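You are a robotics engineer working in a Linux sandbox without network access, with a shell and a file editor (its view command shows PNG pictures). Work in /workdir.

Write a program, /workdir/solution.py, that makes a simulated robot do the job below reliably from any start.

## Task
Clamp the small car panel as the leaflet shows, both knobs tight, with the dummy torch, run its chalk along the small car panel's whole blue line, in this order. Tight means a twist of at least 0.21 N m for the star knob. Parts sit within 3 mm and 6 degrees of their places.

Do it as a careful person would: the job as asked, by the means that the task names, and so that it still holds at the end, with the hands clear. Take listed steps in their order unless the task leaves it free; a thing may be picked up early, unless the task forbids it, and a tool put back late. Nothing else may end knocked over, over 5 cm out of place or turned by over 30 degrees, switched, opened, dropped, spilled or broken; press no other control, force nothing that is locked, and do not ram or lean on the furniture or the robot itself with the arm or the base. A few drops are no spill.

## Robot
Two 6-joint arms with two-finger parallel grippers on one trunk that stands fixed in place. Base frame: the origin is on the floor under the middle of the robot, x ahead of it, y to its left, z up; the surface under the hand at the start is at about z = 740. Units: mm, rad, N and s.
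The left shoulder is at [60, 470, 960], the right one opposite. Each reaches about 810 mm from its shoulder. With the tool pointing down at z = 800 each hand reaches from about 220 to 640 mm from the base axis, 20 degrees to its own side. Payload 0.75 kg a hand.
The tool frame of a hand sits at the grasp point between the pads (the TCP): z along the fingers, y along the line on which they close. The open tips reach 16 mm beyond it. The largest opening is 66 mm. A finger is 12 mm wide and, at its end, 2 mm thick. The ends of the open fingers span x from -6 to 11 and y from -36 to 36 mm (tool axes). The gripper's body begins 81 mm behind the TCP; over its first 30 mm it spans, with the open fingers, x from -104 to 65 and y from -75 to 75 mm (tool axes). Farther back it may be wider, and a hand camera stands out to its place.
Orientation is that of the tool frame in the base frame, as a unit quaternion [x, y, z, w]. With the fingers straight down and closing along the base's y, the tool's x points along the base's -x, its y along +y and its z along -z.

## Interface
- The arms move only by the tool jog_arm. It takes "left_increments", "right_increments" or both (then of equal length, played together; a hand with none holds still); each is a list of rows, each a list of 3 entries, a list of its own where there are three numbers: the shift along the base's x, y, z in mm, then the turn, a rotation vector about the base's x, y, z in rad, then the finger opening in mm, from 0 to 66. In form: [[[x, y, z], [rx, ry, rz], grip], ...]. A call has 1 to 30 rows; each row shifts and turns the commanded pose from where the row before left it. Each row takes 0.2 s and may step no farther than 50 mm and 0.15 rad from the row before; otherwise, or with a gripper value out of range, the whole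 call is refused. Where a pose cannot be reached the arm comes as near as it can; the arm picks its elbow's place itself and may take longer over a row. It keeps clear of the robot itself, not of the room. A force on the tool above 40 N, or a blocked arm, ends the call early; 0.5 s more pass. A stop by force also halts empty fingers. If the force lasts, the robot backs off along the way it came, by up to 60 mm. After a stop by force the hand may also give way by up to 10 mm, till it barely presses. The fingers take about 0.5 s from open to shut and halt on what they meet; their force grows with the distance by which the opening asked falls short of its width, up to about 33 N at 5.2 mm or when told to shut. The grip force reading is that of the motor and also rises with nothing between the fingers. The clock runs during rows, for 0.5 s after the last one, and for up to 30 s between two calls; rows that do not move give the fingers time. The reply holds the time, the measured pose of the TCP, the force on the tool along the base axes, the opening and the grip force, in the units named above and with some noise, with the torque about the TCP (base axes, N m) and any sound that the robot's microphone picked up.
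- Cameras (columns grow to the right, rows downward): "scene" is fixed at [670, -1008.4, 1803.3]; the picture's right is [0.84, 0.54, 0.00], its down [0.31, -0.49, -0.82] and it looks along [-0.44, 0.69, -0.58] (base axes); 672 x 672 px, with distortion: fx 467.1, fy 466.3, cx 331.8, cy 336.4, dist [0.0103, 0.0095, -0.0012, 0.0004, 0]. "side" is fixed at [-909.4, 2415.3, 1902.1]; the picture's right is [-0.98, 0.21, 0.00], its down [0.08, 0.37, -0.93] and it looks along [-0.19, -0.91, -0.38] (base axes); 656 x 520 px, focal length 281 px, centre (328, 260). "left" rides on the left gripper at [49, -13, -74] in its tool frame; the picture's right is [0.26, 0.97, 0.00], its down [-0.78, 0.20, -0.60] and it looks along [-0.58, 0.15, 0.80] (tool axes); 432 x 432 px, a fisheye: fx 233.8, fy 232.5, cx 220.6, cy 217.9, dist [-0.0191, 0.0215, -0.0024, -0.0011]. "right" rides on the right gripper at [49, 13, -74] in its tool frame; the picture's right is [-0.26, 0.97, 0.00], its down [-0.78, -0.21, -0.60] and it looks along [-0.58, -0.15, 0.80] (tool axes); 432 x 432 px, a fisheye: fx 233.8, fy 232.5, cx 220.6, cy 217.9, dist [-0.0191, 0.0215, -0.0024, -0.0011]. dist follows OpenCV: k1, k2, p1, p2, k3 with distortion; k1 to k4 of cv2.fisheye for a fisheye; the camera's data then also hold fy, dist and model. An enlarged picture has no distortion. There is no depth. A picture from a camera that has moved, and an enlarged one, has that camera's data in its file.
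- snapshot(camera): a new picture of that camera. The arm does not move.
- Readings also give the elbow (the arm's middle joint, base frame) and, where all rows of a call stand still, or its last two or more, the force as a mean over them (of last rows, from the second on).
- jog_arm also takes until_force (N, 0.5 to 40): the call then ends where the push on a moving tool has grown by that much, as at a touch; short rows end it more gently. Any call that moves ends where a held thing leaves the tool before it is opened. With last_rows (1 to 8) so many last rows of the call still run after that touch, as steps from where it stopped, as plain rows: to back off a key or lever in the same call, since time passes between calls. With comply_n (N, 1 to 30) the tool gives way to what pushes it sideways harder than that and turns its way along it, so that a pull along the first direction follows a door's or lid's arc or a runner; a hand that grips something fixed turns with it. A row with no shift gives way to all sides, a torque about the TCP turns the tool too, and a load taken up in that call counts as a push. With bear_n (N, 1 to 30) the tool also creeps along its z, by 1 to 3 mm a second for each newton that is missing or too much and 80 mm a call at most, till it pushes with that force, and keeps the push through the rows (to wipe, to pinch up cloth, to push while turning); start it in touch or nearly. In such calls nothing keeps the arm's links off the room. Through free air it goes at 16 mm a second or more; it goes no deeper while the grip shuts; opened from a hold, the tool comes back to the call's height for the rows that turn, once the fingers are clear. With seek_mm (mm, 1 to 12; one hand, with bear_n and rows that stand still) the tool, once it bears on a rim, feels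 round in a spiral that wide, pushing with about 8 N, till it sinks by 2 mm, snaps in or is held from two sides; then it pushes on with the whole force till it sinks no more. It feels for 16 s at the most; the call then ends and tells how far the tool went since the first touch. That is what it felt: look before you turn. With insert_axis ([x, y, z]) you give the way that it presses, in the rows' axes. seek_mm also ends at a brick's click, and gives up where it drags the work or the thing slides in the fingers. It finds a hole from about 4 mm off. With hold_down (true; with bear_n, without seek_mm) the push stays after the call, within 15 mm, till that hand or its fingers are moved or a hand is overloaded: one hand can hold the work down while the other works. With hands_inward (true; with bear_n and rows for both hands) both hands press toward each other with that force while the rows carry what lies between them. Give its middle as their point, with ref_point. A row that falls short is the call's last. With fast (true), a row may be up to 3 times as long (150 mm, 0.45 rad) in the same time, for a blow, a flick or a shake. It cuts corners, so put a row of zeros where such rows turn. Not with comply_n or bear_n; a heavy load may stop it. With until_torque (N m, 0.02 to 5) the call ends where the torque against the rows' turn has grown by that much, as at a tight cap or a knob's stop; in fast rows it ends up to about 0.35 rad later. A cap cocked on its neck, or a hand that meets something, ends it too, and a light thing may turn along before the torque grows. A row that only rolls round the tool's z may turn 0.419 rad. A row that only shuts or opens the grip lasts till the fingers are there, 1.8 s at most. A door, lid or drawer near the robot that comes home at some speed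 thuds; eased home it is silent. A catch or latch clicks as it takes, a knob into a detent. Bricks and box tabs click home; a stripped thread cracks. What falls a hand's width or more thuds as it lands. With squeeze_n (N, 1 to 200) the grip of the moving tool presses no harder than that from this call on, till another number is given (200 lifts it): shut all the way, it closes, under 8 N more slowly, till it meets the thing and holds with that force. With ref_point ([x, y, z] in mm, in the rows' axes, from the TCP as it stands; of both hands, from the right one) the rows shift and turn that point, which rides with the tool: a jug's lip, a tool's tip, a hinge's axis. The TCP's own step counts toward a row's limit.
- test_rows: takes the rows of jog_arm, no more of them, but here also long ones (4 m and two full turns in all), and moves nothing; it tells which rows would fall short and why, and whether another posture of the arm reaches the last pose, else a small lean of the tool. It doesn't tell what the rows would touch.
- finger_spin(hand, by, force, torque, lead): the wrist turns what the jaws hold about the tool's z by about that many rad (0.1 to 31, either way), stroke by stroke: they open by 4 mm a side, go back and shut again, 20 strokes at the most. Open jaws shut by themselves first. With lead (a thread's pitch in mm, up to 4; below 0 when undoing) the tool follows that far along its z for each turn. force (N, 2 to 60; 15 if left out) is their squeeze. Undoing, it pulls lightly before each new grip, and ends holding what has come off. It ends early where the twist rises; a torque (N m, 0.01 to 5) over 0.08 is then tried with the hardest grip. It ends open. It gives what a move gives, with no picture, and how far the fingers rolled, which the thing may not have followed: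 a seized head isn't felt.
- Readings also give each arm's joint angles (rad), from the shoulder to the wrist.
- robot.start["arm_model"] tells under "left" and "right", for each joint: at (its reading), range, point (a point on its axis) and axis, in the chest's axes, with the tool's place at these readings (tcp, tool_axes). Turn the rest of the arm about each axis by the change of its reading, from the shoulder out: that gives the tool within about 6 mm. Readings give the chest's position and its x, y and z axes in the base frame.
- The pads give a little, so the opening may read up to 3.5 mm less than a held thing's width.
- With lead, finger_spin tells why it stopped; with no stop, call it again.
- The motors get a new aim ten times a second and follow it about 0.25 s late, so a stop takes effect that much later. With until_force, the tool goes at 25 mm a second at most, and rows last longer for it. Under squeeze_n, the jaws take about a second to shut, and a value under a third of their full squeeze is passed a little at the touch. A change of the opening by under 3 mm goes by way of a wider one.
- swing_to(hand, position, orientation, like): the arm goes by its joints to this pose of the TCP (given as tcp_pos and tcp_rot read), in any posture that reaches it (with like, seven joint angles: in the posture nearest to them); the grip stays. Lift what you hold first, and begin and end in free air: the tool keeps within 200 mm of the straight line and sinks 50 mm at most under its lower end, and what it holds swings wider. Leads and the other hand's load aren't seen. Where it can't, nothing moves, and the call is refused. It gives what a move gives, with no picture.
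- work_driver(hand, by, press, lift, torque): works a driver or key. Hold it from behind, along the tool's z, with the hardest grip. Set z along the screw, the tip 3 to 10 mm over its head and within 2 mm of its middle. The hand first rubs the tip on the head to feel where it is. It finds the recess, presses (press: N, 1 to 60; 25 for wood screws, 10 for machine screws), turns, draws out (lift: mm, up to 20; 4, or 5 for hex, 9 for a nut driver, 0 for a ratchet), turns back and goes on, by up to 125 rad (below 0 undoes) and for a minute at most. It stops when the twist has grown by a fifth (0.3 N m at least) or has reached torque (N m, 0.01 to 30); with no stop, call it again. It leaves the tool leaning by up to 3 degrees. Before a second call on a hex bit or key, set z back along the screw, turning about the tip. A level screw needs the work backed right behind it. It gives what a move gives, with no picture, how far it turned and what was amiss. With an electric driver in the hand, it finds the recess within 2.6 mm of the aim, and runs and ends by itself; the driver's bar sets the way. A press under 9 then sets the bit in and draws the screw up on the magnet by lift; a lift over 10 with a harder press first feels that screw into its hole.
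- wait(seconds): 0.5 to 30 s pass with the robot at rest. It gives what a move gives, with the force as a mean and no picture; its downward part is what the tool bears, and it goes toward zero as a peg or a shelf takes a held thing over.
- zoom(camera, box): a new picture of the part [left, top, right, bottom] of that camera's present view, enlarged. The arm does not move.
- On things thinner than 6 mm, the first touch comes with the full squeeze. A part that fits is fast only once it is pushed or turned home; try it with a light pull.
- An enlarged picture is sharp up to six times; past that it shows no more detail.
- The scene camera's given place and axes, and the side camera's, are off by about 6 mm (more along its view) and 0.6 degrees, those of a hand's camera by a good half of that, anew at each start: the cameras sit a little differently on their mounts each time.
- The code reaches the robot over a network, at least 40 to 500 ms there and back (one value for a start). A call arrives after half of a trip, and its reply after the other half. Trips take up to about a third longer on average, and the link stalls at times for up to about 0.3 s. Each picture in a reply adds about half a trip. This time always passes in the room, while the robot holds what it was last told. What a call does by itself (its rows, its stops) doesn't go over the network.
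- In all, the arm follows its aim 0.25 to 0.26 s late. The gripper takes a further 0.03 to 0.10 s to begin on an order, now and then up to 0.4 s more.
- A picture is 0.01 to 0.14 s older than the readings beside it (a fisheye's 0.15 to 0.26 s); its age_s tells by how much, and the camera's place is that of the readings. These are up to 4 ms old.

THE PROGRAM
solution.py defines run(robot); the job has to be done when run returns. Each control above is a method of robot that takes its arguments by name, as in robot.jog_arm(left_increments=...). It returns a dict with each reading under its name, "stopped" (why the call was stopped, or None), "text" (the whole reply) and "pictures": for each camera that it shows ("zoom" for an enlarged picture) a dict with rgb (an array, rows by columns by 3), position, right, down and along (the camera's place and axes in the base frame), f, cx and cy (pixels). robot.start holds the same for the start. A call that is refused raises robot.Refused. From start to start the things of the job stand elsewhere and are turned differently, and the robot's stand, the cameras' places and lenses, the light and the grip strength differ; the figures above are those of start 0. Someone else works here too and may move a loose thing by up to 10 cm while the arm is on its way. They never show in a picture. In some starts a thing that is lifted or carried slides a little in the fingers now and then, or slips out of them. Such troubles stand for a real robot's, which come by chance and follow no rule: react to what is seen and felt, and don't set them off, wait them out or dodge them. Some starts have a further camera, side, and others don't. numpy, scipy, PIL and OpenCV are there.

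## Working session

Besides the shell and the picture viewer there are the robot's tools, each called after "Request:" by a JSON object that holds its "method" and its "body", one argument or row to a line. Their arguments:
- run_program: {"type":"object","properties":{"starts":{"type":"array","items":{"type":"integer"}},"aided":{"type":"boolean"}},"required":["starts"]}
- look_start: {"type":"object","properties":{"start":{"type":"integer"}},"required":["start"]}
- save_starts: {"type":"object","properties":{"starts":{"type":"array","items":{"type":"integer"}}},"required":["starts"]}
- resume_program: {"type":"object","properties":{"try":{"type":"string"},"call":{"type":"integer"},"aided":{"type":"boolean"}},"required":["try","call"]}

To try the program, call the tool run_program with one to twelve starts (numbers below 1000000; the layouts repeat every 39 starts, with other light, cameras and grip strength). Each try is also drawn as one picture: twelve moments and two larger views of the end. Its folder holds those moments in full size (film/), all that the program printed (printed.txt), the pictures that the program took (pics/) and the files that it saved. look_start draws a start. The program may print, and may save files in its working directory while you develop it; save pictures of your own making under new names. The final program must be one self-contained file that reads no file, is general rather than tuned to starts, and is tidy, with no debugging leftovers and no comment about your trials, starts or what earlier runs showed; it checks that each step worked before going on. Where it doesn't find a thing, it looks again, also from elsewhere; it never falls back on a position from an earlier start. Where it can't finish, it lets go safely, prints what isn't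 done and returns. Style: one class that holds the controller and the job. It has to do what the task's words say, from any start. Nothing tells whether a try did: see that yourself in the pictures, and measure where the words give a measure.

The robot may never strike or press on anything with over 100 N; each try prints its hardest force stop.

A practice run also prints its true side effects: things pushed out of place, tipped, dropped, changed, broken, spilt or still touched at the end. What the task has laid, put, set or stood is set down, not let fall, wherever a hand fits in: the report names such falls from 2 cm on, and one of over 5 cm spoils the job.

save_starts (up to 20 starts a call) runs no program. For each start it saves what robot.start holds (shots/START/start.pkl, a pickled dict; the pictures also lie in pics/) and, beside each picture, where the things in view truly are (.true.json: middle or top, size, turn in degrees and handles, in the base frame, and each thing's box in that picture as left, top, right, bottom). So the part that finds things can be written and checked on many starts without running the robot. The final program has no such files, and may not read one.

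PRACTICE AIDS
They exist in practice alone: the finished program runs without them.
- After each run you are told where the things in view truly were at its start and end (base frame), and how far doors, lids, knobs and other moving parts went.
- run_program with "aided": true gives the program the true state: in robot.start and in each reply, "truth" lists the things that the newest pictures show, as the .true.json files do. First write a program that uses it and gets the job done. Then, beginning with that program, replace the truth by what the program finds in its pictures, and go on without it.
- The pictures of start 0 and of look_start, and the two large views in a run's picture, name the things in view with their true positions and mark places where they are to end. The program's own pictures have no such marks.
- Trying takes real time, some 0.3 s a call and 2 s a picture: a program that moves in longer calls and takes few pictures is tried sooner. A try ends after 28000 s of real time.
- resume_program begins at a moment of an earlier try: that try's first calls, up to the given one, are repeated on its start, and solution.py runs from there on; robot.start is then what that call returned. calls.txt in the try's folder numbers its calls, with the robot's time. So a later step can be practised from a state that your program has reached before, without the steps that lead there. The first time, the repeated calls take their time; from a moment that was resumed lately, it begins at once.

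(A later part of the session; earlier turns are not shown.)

View /workdir/tmp/a.png

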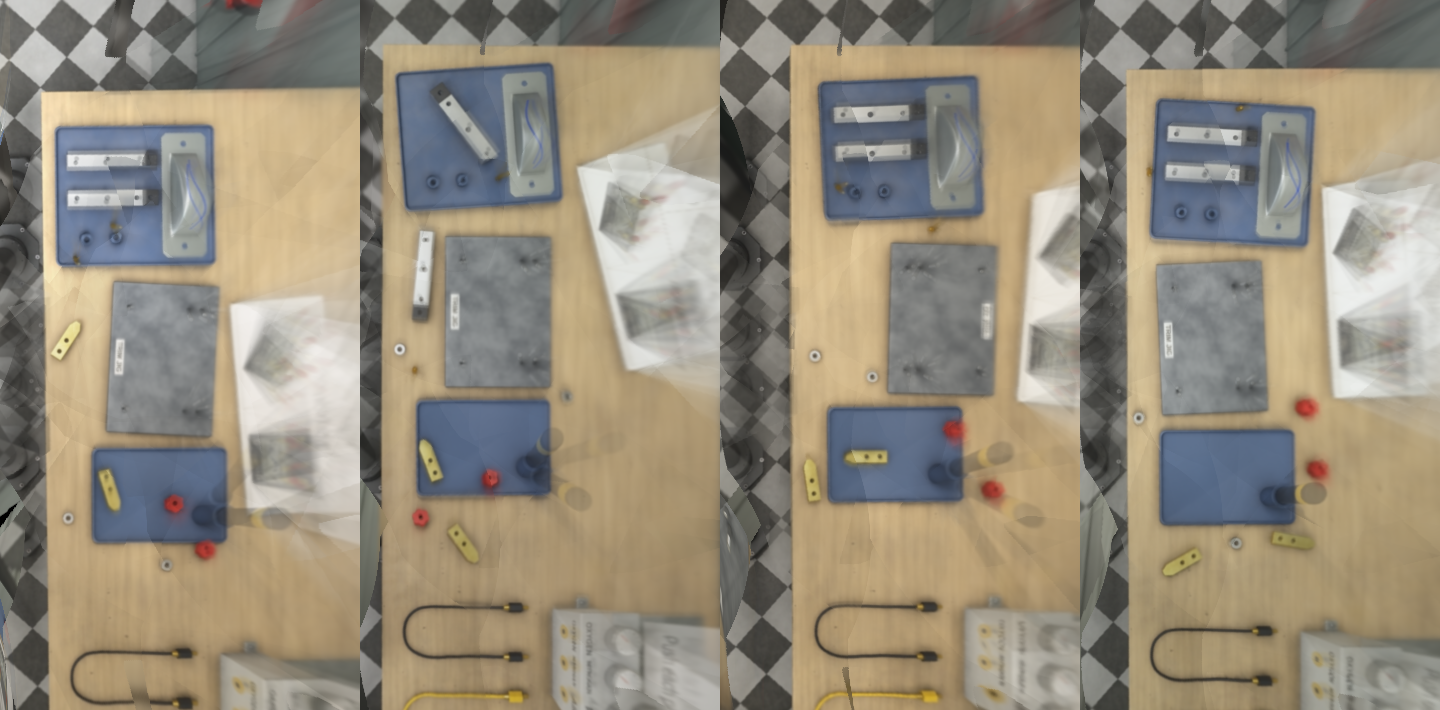

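```bash
cd /workdir && ls -la . src tools dev runs && cat build.sh && cat solution.py && wc src/*.py
```

```text
.:
total 48
drwxr-xr-x 10 agent agent 4096 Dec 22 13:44 .
drwxr-xr-x 22 root  root  4096 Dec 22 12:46 ..
-rw-r--r--  1 agent agent   44 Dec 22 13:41 build.sh
drwxr-xr-x  3 agent agent 4096 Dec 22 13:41 dev
drwxr-xr-x  2 agent agent 4096 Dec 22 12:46 pics
drwxr-xr-x 23 agent agent 4096 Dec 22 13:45 runs
drwxr-xr-x 22 agent agent 4096 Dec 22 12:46 shots
-rw-r--r--  1 agent agent 1740 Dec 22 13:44 solution.py
drwxr-xr-x  2 agent agent 4096 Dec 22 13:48 src
drwxr-xr-x  3 agent agent 4096 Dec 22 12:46 start0
drwxr-xr-x  2 agent agent 4096 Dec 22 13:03 tmp
drwxr-xr-x  2 agent agent 4096 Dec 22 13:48 tools

dev:
total 68
drwxr-xr-x  3 agent agent  4096 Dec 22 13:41 .
drwxr-xr-x 10 agent agent  4096 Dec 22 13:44 ..
drwxr-xr-x  2 agent agent  4096 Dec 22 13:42 __pycache__
-rw-r--r--  1 agent agent 33160 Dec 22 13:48 job.py
-rw-r--r--  1 agent agent  5001 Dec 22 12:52 kin.py
-rw-r--r--  1 agent agent  3988 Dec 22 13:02 models.py
-rw-r--r--  1 agent agent  8085 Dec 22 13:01 vis.py

runs:
total 92
drwxr-xr-x 23 agent agent 4096 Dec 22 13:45 .
drwxr-xr-x 10 agent agent 4096 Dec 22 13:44 ..
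drwxr-xr-x  4 agent agent 4096 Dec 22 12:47 002_start0
drwxr-xr-x  4 agent agent 4096 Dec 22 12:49 003_start0
drwxr-xr-x  4 agent agent 4096 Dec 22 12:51 004_start0
drwxr-xr-x  4 agent agent 4096 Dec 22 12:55 005_start0
drwxr-xr-x  4 agent agent 4096 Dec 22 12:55 005_start10
drwxr-xr-x  4 agent agent 4096 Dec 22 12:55 005_start6
drwxr-xr-x  4 agent agent 4096 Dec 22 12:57 006_start0
drwxr-xr-x  4 agent agent 4096 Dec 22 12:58 007_start0
drwxr-xr-x  4 agent agent 4096 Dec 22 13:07 008_start0
drwxr-xr-x  4 agent agent 4096 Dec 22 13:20 010_start0
drwxr-xr-x  4 agent agent 4096 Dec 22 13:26 011_start0
drwxr-xr-x  4 agent agent 4096 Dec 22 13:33 012_start0
drwxr-xr-x  4 agent agent 4096 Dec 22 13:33 012_start3
drwxr-xr-x  4 agent agent 4096 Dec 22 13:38 013_start0
drwxr-xr-x  4 agent agent 4096 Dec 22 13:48 014_start39
drwxr-xr-x  4 agent agent 4096 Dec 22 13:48 015_start45
drwxr-xr-x  4 agent agent 4096 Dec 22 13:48 015_start47
drwxr-xr-x  4 agent agent 4096 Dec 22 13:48 015_start49
drwxr-xr-x  4 agent agent 4096 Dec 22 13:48 015_start54
drwxr-xr-x  4 agent agent 4096 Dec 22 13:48 015_start56
drwxr-xr-x  4 agent agent 4096 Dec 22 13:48 015_start57

src:
total 48
drwxr-xr-x  2 agent agent 4096 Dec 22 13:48 .
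drwxr-xr-x 10 agent agent 4096 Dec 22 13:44 ..
-rw-r--r--  1 agent agent 6585 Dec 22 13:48 1_geom.py
-rw-r--r--  1 agent agent 5940 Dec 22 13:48 2_shapes.py
-rw-r--r--  1 agent agent 7786 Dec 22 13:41 3_vision.py
-rw-r--r--  1 agent agent 3281 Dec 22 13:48 4_maps.py
-rw-r--r--  1 agent agent 5566 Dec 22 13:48 5_motion.py
-rw-r--r--  1 agent agent 4002 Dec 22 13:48 6_calib.py

tools:
total 60
drwxr-xr-x  2 agent agent 4096 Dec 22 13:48 .
drwxr-xr-x 10 agent agent 4096 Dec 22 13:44 ..
-rw-r--r--  1 agent agent 2460 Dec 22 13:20 common.py
-rw-r--r--  1 agent agent 2209 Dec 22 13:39 fitfinger.py
-rw-r--r--  1 agent agent 1043 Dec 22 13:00 fitjig.py
-rw-r--r--  1 agent agent 1644 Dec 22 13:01 fitparts.py
-rw-r--r--  1 agent agent 1009 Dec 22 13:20 fric.py
-rw-r--r--  1 agent agent  774 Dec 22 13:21 fric2.py
-rw-r--r--  1 agent agent 1212 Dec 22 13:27 fric3.py
-rw-r--r--  1 agent agent  722 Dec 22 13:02 kinerr1.py
-rw-r--r--  1 agent agent 1989 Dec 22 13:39 kinerr2.py
-rw-r--r--  1 agent agent  716 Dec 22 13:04 kinerr3.py
-rw-r--r--  1 agent agent 1252 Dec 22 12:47 ls_truth.py
-rw-r--r--  1 agent agent  976 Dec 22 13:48 off.py
-rw-r--r--  1 agent agent 1050 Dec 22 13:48 t1.py
cd /workdir; cat src/[0-9]*.py > dev/job.py
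import sys,os,pickle; sys.path.insert(0,'/workdir/dev')
from job import *
def run(robot):
    sys.stdout=open('log.txt','w',buffering=1); np.set_printoptions(precision=1,suppress=True)
    truth={}; last={}
    def note(o):
        for t in o.get('truth') or []: truth[(t['name'],tuple(t['centre']))]=t
        if o.get('pictures'): last['rgb']=list(o['pictures'].values())[0]['rgb']
        return o
    class R:
        start=note(robot.start)
        def __getattr__(s,n): return lambda **k: note(getattr(robot,n)(**k))
    j=Job(R()); log=[]
    def pic(arm,tag,box=None):
        p=j.picture(arm,box); p.tag=tag; p.rgb=last['rgb']; p.image=None; p.screens=None; log.append(p)
    def go(arm,T):
        s=j.follow(arm,[motor_joints(arm,T)],rests=2); print(arm.name,T[:3,3],strain(arm,T),gap(T,j.tool(arm))*[1,1,1,1e3,1e3,1e3],s)
    for arm in j.arms: j.swing(arm,j.rest_pose(arm))
    for arm in j.arms:
        for x,y,tilt in ((340,480,0),(580,500,.3),(580,240,.3),(340,240,.1),(340,0,.2),(500,30,.35)):
            go(arm,facing(arm,[x,y*arm.side,740],tilt)@shift(z=-225/np.cos(tilt))); pic(arm,'survey')
            if (x,y)==(340,240):
                for g in (24,45,66): j.set_grip(arm,g); pic(arm,'fing',[125,110,315,300])
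        J=[t for t in truth.values() if t['name']=='trim jig'][0]['centre']
        for tilt,side,roll in ((.45,-.3,-2.2),(.6,.35,-1.1),(.45,0,0),(.6,-.35,1.1),(.45,.3,2.2)):
            while True:
                T=facing(arm,[J[0],J[1],755],tilt,side,roll); T=T@shift(z=190/T[2,2])
                if norm(wrist(arm,T))<580: break
                tilt+=.05
            go(arm,T); pic(arm,'jig')
        go(arm,j.rest_pose(arm))
    pickle.dump((log,j.arms,list(truth.values())),open('log.pkl','wb'))
  175   959  6585 src/1_geom.py
  139   828  5940 src/2_shapes.py
  156  1050  7786 src/3_vision.py
   69   417  3281 src/4_maps.py
  114   523  5566 src/5_motion.py
   74   467  4002 src/6_calib.py
  727  4244 33160 total
```

```bash
cd /workdir && cat src/1_geom.py src/2_shapes.py
```

```text
"""Clamp the small car panel in the trim jig, then chalk its blue line.

Lengths are in mm and angles in rad. A pose is a 4 x 4 matrix; most helpers also take stacks of poses.
"""
from types import SimpleNamespace as Bag

import cv2
import numpy as np
from scipy.spatial import ConvexHull
from scipy.spatial.transform import Rotation

X, Y, Z = range(3)
norm = np.linalg.norm
inv = np.linalg.inv


# ---------------------------------------------------------------- poses

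def shift(x=0.0, y=0.0, z=0.0):
    point = np.stack(np.broadcast_arrays(x, y, z), -1)
    pose = np.tile(np.eye(4), point.shape[:-1] + (1, 1))
    pose[..., :3, 3] = point
    return pose


def turn(axis, angle):
    pose = np.tile(np.eye(4), np.shape(angle) + (1, 1))
    i, j = (axis + 1) % 3, (axis + 2) % 3
    pose[..., i, i] = pose[..., j, j] = np.cos(angle)
    pose[..., j, i] = np.sin(angle)
    pose[..., i, j] = -np.sin(angle)
    return pose


def twist(six):
    """The pose of a shift and a rotation vector."""
    pose = shift(*six[:3])
    pose[:3, :3] = Rotation.from_rotvec(six[3:]).as_matrix()
    return pose


def untwist(pose):
    return np.r_[pose[:3, 3], Rotation.from_matrix(pose[:3, :3]).as_rotvec()]


def gap(start, end):
    """The shift and the turn, in base axes, that lead from one pose to another."""
    return np.r_[end[:3, 3] - start[:3, 3], untwist(end @ inv(start))[3:]]


def nudged(pose, six):
    """The pose after a shift and a turn about its own origin, both in base axes."""
    return shift(*pose[:3, 3]) @ twist(six) @ shift(*-pose[:3, 3]) @ pose


def apply(pose, points):
    points = np.asarray(points, float)
    origin = pose[..., :3, 3] if points.ndim == 1 else pose[..., None, :3, 3]
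    return points @ np.swapaxes(pose[..., :3, :3], -1, -2) + origin


def heading(pose):
    return np.arctan2(pose[..., 1, 0], pose[..., 0, 0])


def lean(pose):
    return np.arccos(np.clip(pose[..., 2, 2], -1, 1))


def spread(slide, swing, frame=np.eye(4)):
    """The covariance of a pose that may slide along and swing about the axes of a frame."""
    axes = frame[:3, :3]
    lever = np.block([[axes, np.cross(frame[:3, 3], axes.T).T], [np.zeros((3, 3)), axes]])
    return lever @ np.diag(np.r_[np.ones(3) * slide, np.ones(3) * swing] ** 2) @ lever.T


def grid(*axes):
    return [values.ravel() for values in np.meshgrid(*axes, indexing='ij')]


def around(count):
    return np.arange(count) * 2 * np.pi / count


# ---------------------------------------------------------------- arms

UPPER_ARM, FOREARM, HAND = 305.85, 300.0, 199.7
PINCH = shift(3.4, 0, 14.5)  # where the fingertips meet, in the tool frame
OPEN = 66.0
FLAWS = [0.018, 0.012, 0.012, 0.04, 0.04, 0.045, 0.02, 0.04]  # usual sizes of what joint_error takes


def forward(arm, joints):
    """The tool pose for waist, shoulder, elbow, forearm roll, wrist pitch and wrist roll."""
    q = np.moveaxis(joints, -1, 0)
    return (shift(*arm.shoulder) @ turn(Z, q[0]) @ turn(Y, q[1]) @ shift(z=UPPER_ARM) @ turn(Y, q[2])
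            @ shift(z=FOREARM) @ turn(Z, q[3]) @ turn(Y, q[4]) @ turn(Z, q[5]) @ shift(z=HAND))


def wrist(arm, tool):
    return apply(tool, [0, 0, -HAND]) - arm.shoulder


def inverse(arm, tool):
    """The joints for a tool pose; beyond its reach the arm points straight at it."""
    x, y, z = np.moveaxis(wrist(arm, tool), -1, 0)
    bend = np.arccos(np.clip((x * x + y * y + z * z - UPPER_ARM ** 2 - FOREARM ** 2) / (2 * UPPER_ARM * FOREARM), -1, 1))
    waist = np.arctan2(y, x)
    dip = np.arctan2(np.hypot(x, y), z) - np.arctan2(FOREARM * np.sin(bend), UPPER_ARM + FOREARM * np.cos(bend))
    rest = turn(Y, -dip - bend) @ turn(Z, -waist) @ tool
    return np.stack([waist, dip, bend, np.arctan2(rest[..., 1, 2], rest[..., 0, 2]), lean(rest),
                     np.arctan2(rest[..., 2, 1], -rest[..., 2, 0])], -1)


def levers(joints):
    """How far the wrist stands out from the shoulder and from the elbow, in metres."""
    outer = FOREARM * np.sin(joints[..., 1] + joints[..., 2]) / 1000
    return UPPER_ARM * np.sin(joints[..., 1]) / 1000 + outer, outer


def joint_error(flaws, joints):
    """True minus read joints: six offsets, and the give of shoulder and elbow under their load."""
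    error = flaws[..., :6] + 0 * joints
    error[..., 1:3] += flaws[..., 6:] * np.stack(levers(joints), -1)
    return error


def true_tool(arm, read, flaws):
    joints = inverse(arm, read)
    return forward(arm, joints + joint_error(flaws, joints))


def motor_joints(arm, tool):
    """The joint readings at which the tool truly has this pose."""
    joints = inverse(arm, tool)
    return joints - joint_error(arm.flaws, joints)


def lead(joints, sense):
    """How far each motor's aim must lie ahead of a joint that moves in this sense, for weight and friction."""
    inner, outer = levers(joints)
    weight = np.array([0, 0.045 * inner, 0.0105, 0, 0.003, 0])
    friction = np.array([0.004, 0.002 + 0.026 * inner, 0.002 + 0.028 * outer, 0, 0, 0])
    return friction * sense - weight


def facing(arm, point, tilt, side=0.0, roll=0.0):
    """A tool pose at a point with the fingers down, tilted away from the shoulder."""
    waist = np.arctan2(point[1] - arm.shoulder[1], point[0] - arm.shoulder[0])
    return shift(*point) @ turn(Z, waist) @ turn(Y, np.pi - tilt) @ turn(X, side) @ turn(Z, roll)


def strain(arm, tool):
    """How awkward tool poses are for an arm; infinite where it cannot work."""
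    q = np.abs(np.moveaxis(inverse(arm, tool), -1, 0))
    place = wrist(arm, tool)
    total = 0.0
    for value, easy, limit in ((norm(place, axis=-1), 550, 598), (-norm(place[..., :2], axis=-1), -230, -150),
                               (q[1], 1.3, 1.39), (q[3], 1.0, 2.2), (-q[4], -0.5, -0.2), (q[4], 1.5, 2.0),
                               (q[5], 2.3, 2.9)):
        excess = np.maximum(value - easy, 0) / (limit - easy)
        total = total + np.where(excess < 1, excess ** 2, np.inf)
    return total


def hand_balls(opening):
    """Balls (x, y, z, radius) in the tool frame that cover a hand, with a margin round its body."""
    balls = [(50, 0, -92, 30), (-60, 0, -114, 32), (-86, 0, -114, 31), (0, 0, -150, 50), (0, 0, -200, 55)]
    balls += [(x, y, -102, 30) for x in (-12, 12) for y in (-55, -20, 20, 55)]
    for xs, y, z, radius in (((-1, 3.4, 8), 1, 15, 1.2), ((-3, 9), 3, 7, 3), ((-4, 9), 5.5, -3, 5),
                             ((-7, 10), 9, -17, 8), ((-8, 14), 14, -42, 14), ((-10, 16), 22, -65, 22)):
        balls += [(x, side * (opening / 2 + y), z, radius) for x in xs for side in (-1, 1)]
    return np.array(balls)


# ---------------------------------------------------------------- shapes
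# A shape has edges that show in a picture, cones whose outline shows, and convex solids that hide and block.

def circle(x, y, radius, count):
    return np.c_[x + radius * np.cos(around(count)), y + radius * np.sin(around(count))]


def box(x0, x1, y0, y1):
    return np.array([[x0, y0], [x1, y0], [x1, y1], [x0, y1]], float)


def level(outline, z):
    return np.c_[outline, np.full(len(outline), z)]


def edge(points, step=1.0):
    pieces = []
        marks = np.linspace(a, b, max(round(norm(np.subtract(a, b)) / step), 1) + 1)
        pieces += [('edge', piece) for piece in zip(marks, marks[1:])]
    return pieces


def rim(outline, z, step=1.0):
    return edge(level(np.vstack([outline, outline[:1]]), z), step)


def ring(x, y, z, radius):
    count = int(12 + 4 * radius)
    return rim(circle(x, y, radius / np.cos(np.pi / count), count), z, 5)


def solid(*layers):
    return [('solid', np.vstack(layers))]


def cone(x, y, z0, z1, r0, r1):
    return [('cone', (x, y, z0, z1, r0, r1))] + solid(level(circle(x, y, r0, 14), z0), level(circle(x, y, r1, 14), z1))


def prism(outline, z0, z1, step=1.0):
    uprights = [piece for x, y in outline for piece in edge([(x, y, z0), (x, y, z1)], step)]
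    return rim(outline, z0, step) + rim(outline, z1, step) + uprights + solid(level(outline, z0), level(outline, z1))


def shape(pieces):
    edges, cones, solids = ([data for kind, data in pieces if kind == wanted] for wanted in ('edge', 'cone', 'solid'))
    corners = np.vstack(solids)
    middle = (corners.min(0) + corners.max(0)) / 2
    return Bag(edges=np.reshape(edges, (-1, 2, 3)), cones=cones, hulls=solids, corners=corners, middle=middle,
               radius=norm(corners - middle, axis=1).max(),
               solids=[np.unique(ConvexHull(points).equations.round(5), axis=0) for points in solids])


def finger_shape(opening):
    pieces = []
    for side in (-1, 1):
        def placed(points):
            return (np.array(points) + [0, opening / 2, 0]) * [1, side, 1]
        tip = placed([[-12.3, 2.9, -15], [-1.6, 0, 16.1], [8.3, 0, 16.1], [8.3, 1.7, 16.1], [14.75, 14.9, -15],
                      [14.75, 2.9, -15], [-1.6, 1.7, 16.1], [-12.3, 14.9, -15]])
        waist = placed(level(box(-19, 21.5, 4.5, 23), -40))
        pieces += edge(tip[:5], 1.5) + solid(tip) + solid(tip[tip[:, 2] < 0], waist)
        pieces += solid(waist, placed(level(box(-23, 30, 5, 26), -48)), placed(level(box(-23, 29, 5, 26), -62)),
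                        placed(level(box(-23, 23, 5, 26), -90)))
    return shape(pieces)


PLATE, RAIL_X, DOWEL_Y, PIN_Y, STUD_Y, POST_Y, STUD_TOP = 15.0, 102.0, -74.8, -15.0, 47.2, 73.2, 72.8


def jig_shape():
    pieces = prism(box(-149.5, 149.5, -104.6, 104.6), 0, PLATE, 3) + rim(box(-35.25, 35.25, -95.4, -78.7), PLATE, 2)
    for x in (-RAIL_X, RAIL_X):
        for y, top, taper, tip in ((DOWEL_Y, 27, 3, 1.8), (POST_Y, 48, 3, 1.8), (STUD_Y, STUD_TOP, 0.9, 3.05)):
            pieces += cone(x, y, PLATE, top - taper, 3.95, 3.95)
            pieces += ring(x, y, PLATE, 3.95) + ring(x, y, top - taper, 3.95) + ring(x, y, top, tip)
        pieces += ring(x, STUD_Y, 53.3, 3.95)
    return shape(pieces)


def rail_shape():
    heel = box(-15, 15, 59.5, 89)
    return shape(prism(box(-15, 15, -89, 89), 0, 20, 2) + rim(heel, 22, 2) + solid(level(heel, 20), level(heel, 22))
                 + ring(0, -74, 20, 4.7) + ring(0, -14.3, 20, 5.6) + ring(0, 48, 20, 4.7) + ring(0, 74, 22, 4.7))


def pin_shape():
    return shape(cone(0, 0, 0, 28, 5, 5) + cone(0, 0, 28, 36, 5, 2) + ring(0, 0, 0, 5) + ring(0, 0, 28, 5)
                 + ring(0, 0, 36, 2))


def blue_line(count):
    """Points along the panel's blue line, and the dome's normal at each."""
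    x = np.linspace(-66.2, 66.2, count)
    normals = np.c_[72.6 * x / 70 ** 2, 0 * x, 1 + 0 * x]
    return np.c_[x, 11 * np.sin(np.pi * x / 66.2), 52.4 - 36.3 * (x / 70) ** 2], normals / norm(normals, axis=1)[:, None]


def panel_shape():
    half = np.array([[-115, -45], [115, -45], [124, -36], [124, 36]])
    flange = np.vstack([half, -half])
    line, normals = blue_line(70)
    across = np.cross(np.gradient(line, axis=0), normals)
    across *= 2 / norm(across, axis=1)[:, None]
    x, y = grid(np.linspace(-82, 82, 11), [-27, 27])
    return shape(rim(flange, 2, 2) + rim(box(-82.15, 82.15, -28, 28), 2, 3) + edge(line + across, 9)
                 + edge(line - across, 9) + ring(-RAIL_X, 0, 2, 5.9) + ring(RAIL_X, 0, 2, 5.9)
                 + solid(level(flange, 0), level(flange, 2)) + solid(np.c_[x, y, 50 - 48 * (x / 82) ** 2]))


def strap_shape():
    outline = np.array([[-4.9, -41.5], [4.9, -41.5], [12, -28.6], [12, 41.5], [-12, 41.5], [-12, -28.6]])
    return shape(prism(outline, 0, 12, 1.5) + ring(0, 1.6, 12, 4.7) + ring(0, 27.6, 12, 4.7))


def collar_shape():
    return shape(cone(0, 0, 0, 7.3, 11, 11) + ring(0, 0, 0, 11) + ring(0, 0, 7.3, 11) + ring(0, 0, 8, 10.3)
                 + ring(0, 0, 8, 5.2))


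def knob_shape():
    star = circle(0, 0, 15.4 + 1.25 * np.cos(6 * around(96)), 96)
    pieces = rim(star, 10, 5) + rim(star, 23, 5) + ring(0, 0, 23, 4.45) + cone(0, 0, 0, 10, 7.7, 7.7) + ring(0, 0, 0, 7.7)
    for outline in [circle(0, 0, 14.1, 12)] + [star[np.r_[-4:5:2, 44:53:2] + 16 * lobe] for lobe in range(3)]:
        pieces += solid(level(outline, 10), level(outline, 23))
    return shape(pieces)


def torch_shape():
    return shape(cone(0, 0, 60, 128.5, 12.5, 12.5) + ring(0, 0, 128.5, 12.5) + ring(0, 0, 130, 11)
                 + ring(0, 0, 111.5, 12.5) + ring(0, 0, 121.4, 12.5)
                 + solid(level(circle(0, 0, 4, 8), 0), level(circle(0, 0, 12, 8), 60)))


SHAPES = dict(jig=jig_shape(), rail=rail_shape(), pin=pin_shape(), panel=panel_shape(), strap=strap_shape(),
              collar=collar_shape(), knob=knob_shape(), torch=torch_shape())
```

```bash
cd /workdir && cat src/3_vision.py src/4_maps.py
```

```text
# ---------------------------------------------------------------- pictures

def project(picture, points):
    """The pixels of points given in the base frame."""
    x, y, z = np.moveaxis(apply(inv(picture.pose), points), -1, 0)
    if picture.fisheye is None:
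        scale = 1 / np.maximum(z, 1e-3)
    else:
        radius = np.hypot(x, y) + 1e-9
        angle = np.arctan2(radius, z)
        scale = angle * np.polyval(picture.fisheye, angle ** 2) / radius
    return np.stack([x * scale, y * scale], -1) * picture.focal + picture.centre


def unproject(picture, pixels, z):
    """The points at a height that these pixels show."""
    flat = (np.asarray(pixels, float) - picture.centre) / picture.focal
    if picture.fisheye is not None:
        angle = radius = norm(flat, axis=-1, keepdims=True) + 1e-9
        for _ in range(5):
            angle = radius / np.polyval(picture.fisheye, angle ** 2)
        flat = flat * np.tan(angle) / radius
    rays = flat @ picture.pose[:3, :2].T + picture.pose[:3, 2]
    return picture.pose[:3, 3] + rays * (z - picture.pose[2, 3]) / np.minimum(rays[..., 2:], -1e-3)


def framed(picture, pixels):
    inside = ((pixels > 4) & (pixels < np.array(picture.image.shape[1::-1]) - 5)).all(-1)
    if picture.fisheye is not None:
        inside &= norm((pixels - picture.centre) / picture.focal, axis=-1) < 0.99
    return inside


def sample(image, pixels, method=cv2.INTER_LINEAR):
    return cv2.remap(image, pixels.astype(np.float32), None, method, borderMode=cv2.BORDER_REPLICATE)


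def hidden(eye, points, form, pose, margin):
    """Which points a shape hides from the eye."""
    eye, points = apply(inv(pose), eye), apply(inv(pose), points)
    result = np.zeros(len(points), bool)
    for planes in form.solids:
        rate = (points - eye) @ planes[:, :3].T
        cut = (margin - planes[:, :3] @ eye - planes[:, 3]) / np.where(np.abs(rate) < 1e-9, 1e-9, rate)
        result |= np.where(rate < 0, cut, 0).max(1, initial=0) < np.where(rate >= 0, cut, 1).min(1, initial=1)
    return result


def outline(form, eye):
    """A shape's edges, with the sides of its cones as they look from the eye."""
    pieces = [form.edges]
    for x, y, z0, z1, r0, r1 in form.cones:
        ratio = (r0 + (r1 - r0) * (eye[2] - z0) / (z1 - z0)) / (np.hypot(eye[0] - x, eye[1] - y) + 1e-9)
        for side in (-1, 1) if abs(ratio) < 1 else ():
            angle = np.arctan2(eye[1] - y, eye[0] - x) + side * np.arccos(ratio)
            marks = apply(shift(x, y) @ turn(Z, angle), np.linspace([r0, 0, z0], [r1, 0, z1], int(z1 - z0) + 2))
            pieces.append(np.stack([marks[:-1], marks[1:]], 1))
    return np.concatenate(pieces)


def visible(picture, form, pose, screens=()):
    """The bits of a shape's edges that a picture should show; screens are (shape, pose) pairs that may hide them."""
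    eye = picture.pose[:3, 3]
    pieces = outline(form, apply(inv(pose), eye))
    points = apply(pose, pieces.mean(1))
    keep = np.flatnonzero(framed(picture, project(picture, points)))
    keep = keep[~hidden(eye, points[keep], form, pose, -0.1)]
    for screen in [*picture.screens, *screens]:
        keep = keep[~hidden(eye, points[keep], *screen, 0.7)]
    ends = project(picture, apply(pose, pieces[keep]))
    along = ends[:, 1] - ends[:, 0]
    length = norm(along, axis=1) + 1e-9
    return Bag(pieces=pieces[keep], points=pieces[keep].mean(1), pixels=ends.mean(1), weight=np.minimum(length / 3, 1),
               normals=along[:, ::-1] * [-1, 1] / length[:, None])


def edge_peaks(picture, bits, reach):
    """Where the picture has edges along each bit's normal, and how plain they are (0 to 1)."""
    steps = np.arange(-reach - 2, reach + 3)
    lines = bits.pixels[:, None] + steps[:, None] * bits.normals[:, None]
    along = bits.normals[:, None, ::-1] * [1, -1]
    values = sum(sample(picture.image, lines + side * along, cv2.INTER_CUBIC) for side in (-1, 0, 1)) / 3
    slope = norm(values[:, 2:] - values[:, :-2], axis=2) / 2
    before, here, after = slope[:, :-2], slope[:, 1:-1], slope[:, 2:]
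    peak = (here >= before) & (here > after) & (here > 2)
    places = steps[2:-2] + peak * 0.5 * (before - after) / np.minimum(before - 2 * here + after, -1e-6)
    return places, peak * here ** 2 / (here ** 2 + 36)


def fit(pictures, form, guess, doubt, blurs, screens=(), start=None):
    """Move a shape till its edges lie on those in the pictures, forgiving first wide and then narrow misses (mm).

    Gives the pose, its covariance, the share of the edges that were found and how many that is.
    """
    pose = guess if start is None else start
    prior = inv(doubt)
    for blur in blurs:
        views = []
        for picture in pictures:
            bits = visible(picture, form, pose, screens)
            if len(bits.points):
                distance = np.median(norm(apply(pose, bits.points) - picture.pose[:3, 3], axis=1))
                width = np.clip(blur * picture.focal[0] / distance, 1, 16)
                views.append((picture, bits, width, *edge_peaks(picture, bits, int(2.5 * width + 1))))
        for _ in range(3):
            stiffness, pull = prior.copy(), -prior @ untwist(inv(guess) @ pose)
            found = sought = 1e-9
            for picture, bits, width, places, plainness in views:
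                probes = bits.points + np.vstack([np.zeros(3), 0.01 * np.eye(3)])[:, None]
                moved = ((project(picture, apply(pose, probes)) - bits.pixels) * bits.normals).sum(-1)
                slope = 100 * (moved[1:] - moved[0]).T
                slope = np.c_[slope, np.cross(bits.points, slope)]
                misses = places - moved[0][:, None]
                merits = plainness * np.exp(-0.5 * (misses / width) ** 2)
                best = np.arange(len(merits)), merits.argmax(1)
                weight = bits.weight * merits[best]
                stiffness += slope.T @ (slope * weight[:, None]) / (0.7 * width) ** 2
                pull += slope.T @ (weight * misses[best]) / (0.7 * width) ** 2
                found += weight.sum()
                sought += bits.weight.sum()
            pose = pose @ twist(np.linalg.solve(stiffness, pull))
    return Bag(pose=pose, doubt=inv(stiffness), score=found / (sought + 2), found=found)


def grain(picture):
    """For each pixel, the direction of its edge (as a doubled angle), scaled by how plain the edge is."""
    if picture.grain is None:
        smooth = cv2.GaussianBlur(picture.image, (0, 0), 0.8)
        gx, gy = cv2.Sobel(smooth, -1, 1, 0) / 8, cv2.Sobel(smooth, -1, 0, 1) / 8
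        xx, xy, yy = (gx * gx).sum(2), (gx * gy).sum(2), (gy * gy).sum(2)
        picture.grain = np.dstack([xx - yy, 2 * xy]) / (xx + yy + 25)[..., None]
    return picture.grain


def rate(picture, form, pose, moves, screens=()):
    """How well a shape matches a picture after each of many small moves in its own frame."""
    bits = visible(picture, form, pose, screens)
    if len(bits.points) < 8:
        return np.zeros(len(moves))
    some = slice(None, None, len(bits.points) // 120 + 1)
    first, second = (project(picture, apply(pose @ moves, bits.pieces[some, end])) for end in (0, 1))
    dx, dy = np.moveaxis(second - first, -1, 0)
    seen = sample(grain(picture), (first + second) / 2)
    match = (seen[..., 0] * (dy * dy - dx * dx) - seen[..., 1] * 2 * dx * dy) / (dx * dx + dy * dy + 1e-9)
    return match @ bits.weight[some] / (bits.weight[some].sum() + 1)


def distance_to(form, pose, points):
    """How far points lie outside a shape, at least."""
    points = apply(inv(pose), points)
    result = norm(points - form.middle, axis=-1) - form.radius
    near = result < 70
    result[near] = np.min([(points[near] @ planes[:, :3].T + planes[:, 3]).max(1) for planes in form.solids], 0)
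    return result


# ---------------------------------------------------------------- the bench from above

CELL = 2.0
MAP_X, MAP_Y = np.meshgrid(np.arange(180, 900, CELL), np.arange(-700, 720, CELL))


def cell_of(points):
    """The map's (row, column) indices of points."""
    index = np.round((np.asarray(points)[..., :2] - [MAP_X[0, 0], MAP_Y[0, 0]]) / CELL).astype(int)
    return np.clip(index[..., 1], 0, MAP_X.shape[0] - 1), np.clip(index[..., 0], 0, MAP_X.shape[1] - 1)


def open_view(picture):
    """1 for the pixels that the fingers leave free."""
    rows, columns = picture.image.shape[:2]
    mask = framed(picture, np.dstack(np.meshgrid(range(columns), range(rows)))).astype(np.uint8)
    fingers, tool = picture.screens[0]
    for corners in fingers.hulls:
        cv2.fillConvexPoly(mask, cv2.convexHull(project(picture, apply(tool, corners)).astype(np.int32)), 0)
    return cv2.erode(mask, np.ones((5, 5), np.uint8)).astype(np.float32)


def from_above(picture, layers, z):
    """Layers of a picture laid out on the map at a height, and how well the picture shows each cell."""
    points = np.dstack([MAP_X, MAP_Y, np.full(MAP_X.shape, z)])
    pixels = project(picture, points)
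    rays = picture.pose[:3, 3] - points
    return sample(layers, pixels), sample(open_view(picture), pixels) * (rays[..., 2] / norm(rays, axis=2)) ** 4


def overlay(pictures, layers, z):
    views = [from_above(picture, layer, z) for picture, layer in zip(pictures, layers)]
    total = sum(np.atleast_3d(values) * weight[..., None] for values, weight in views)
    return total / (sum(weight for _, weight in views)[..., None] + 0.01)


def tint(colours):
    """Log ratios of red to green and of green to blue, and log brightness."""
    red, green, blue = np.moveaxis(np.log(colours + 8), -1, 0)
    return np.stack([red - green, green - blue, (red + green + blue) / 3], -1)


def patch(width, length, yaw, size):
    """A map kernel that is 1 inside a turned rectangle."""
    x, y = np.meshgrid(*[np.arange(-size, size + 1) * CELL] * 2)
    across, along = x * np.cos(yaw) + y * np.sin(yaw), y * np.cos(yaw) - x * np.sin(yaw)
    return np.float32((np.abs(across) <= width / 2) & (np.abs(along) <= length / 2))


def rectangles(mask, width, length, border, count):
    """The poses (at height 0) where a rectangle best fills a mask while a border round it stays out."""
    size = int((np.hypot(width, length) / 2 + 1.5 * border) / CELL)
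    yaws = around(72)[:36] if width != length else [0.0]
    best, best_yaw = np.full(mask.shape, -1.0), np.zeros(mask.shape)
    for yaw in yaws:
        inner = patch(width, length, yaw, size)
        outer = patch(width + 2 * border, length + 2 * border, yaw, size) - inner
        score = cv2.filter2D(np.float32(mask), -1, inner / inner.sum() - outer / outer.sum())
        best_yaw[score > best] = yaw
        best = np.maximum(best, score)
    poses = []
    while len(poses) < count and best.max() > 0.15:
        cell = np.unravel_index(best.argmax(), best.shape)
        poses.append(shift(MAP_X[cell], MAP_Y[cell]) @ turn(Z, best_yaw[cell]))
        local = apply(inv(poses[-1]), np.dstack([MAP_X, MAP_Y, 0 * MAP_X]))
        best[(np.abs(local[..., 0]) < width) & (np.abs(local[..., 1]) < max(0.7 * length, width))] = 0
    return poses
```

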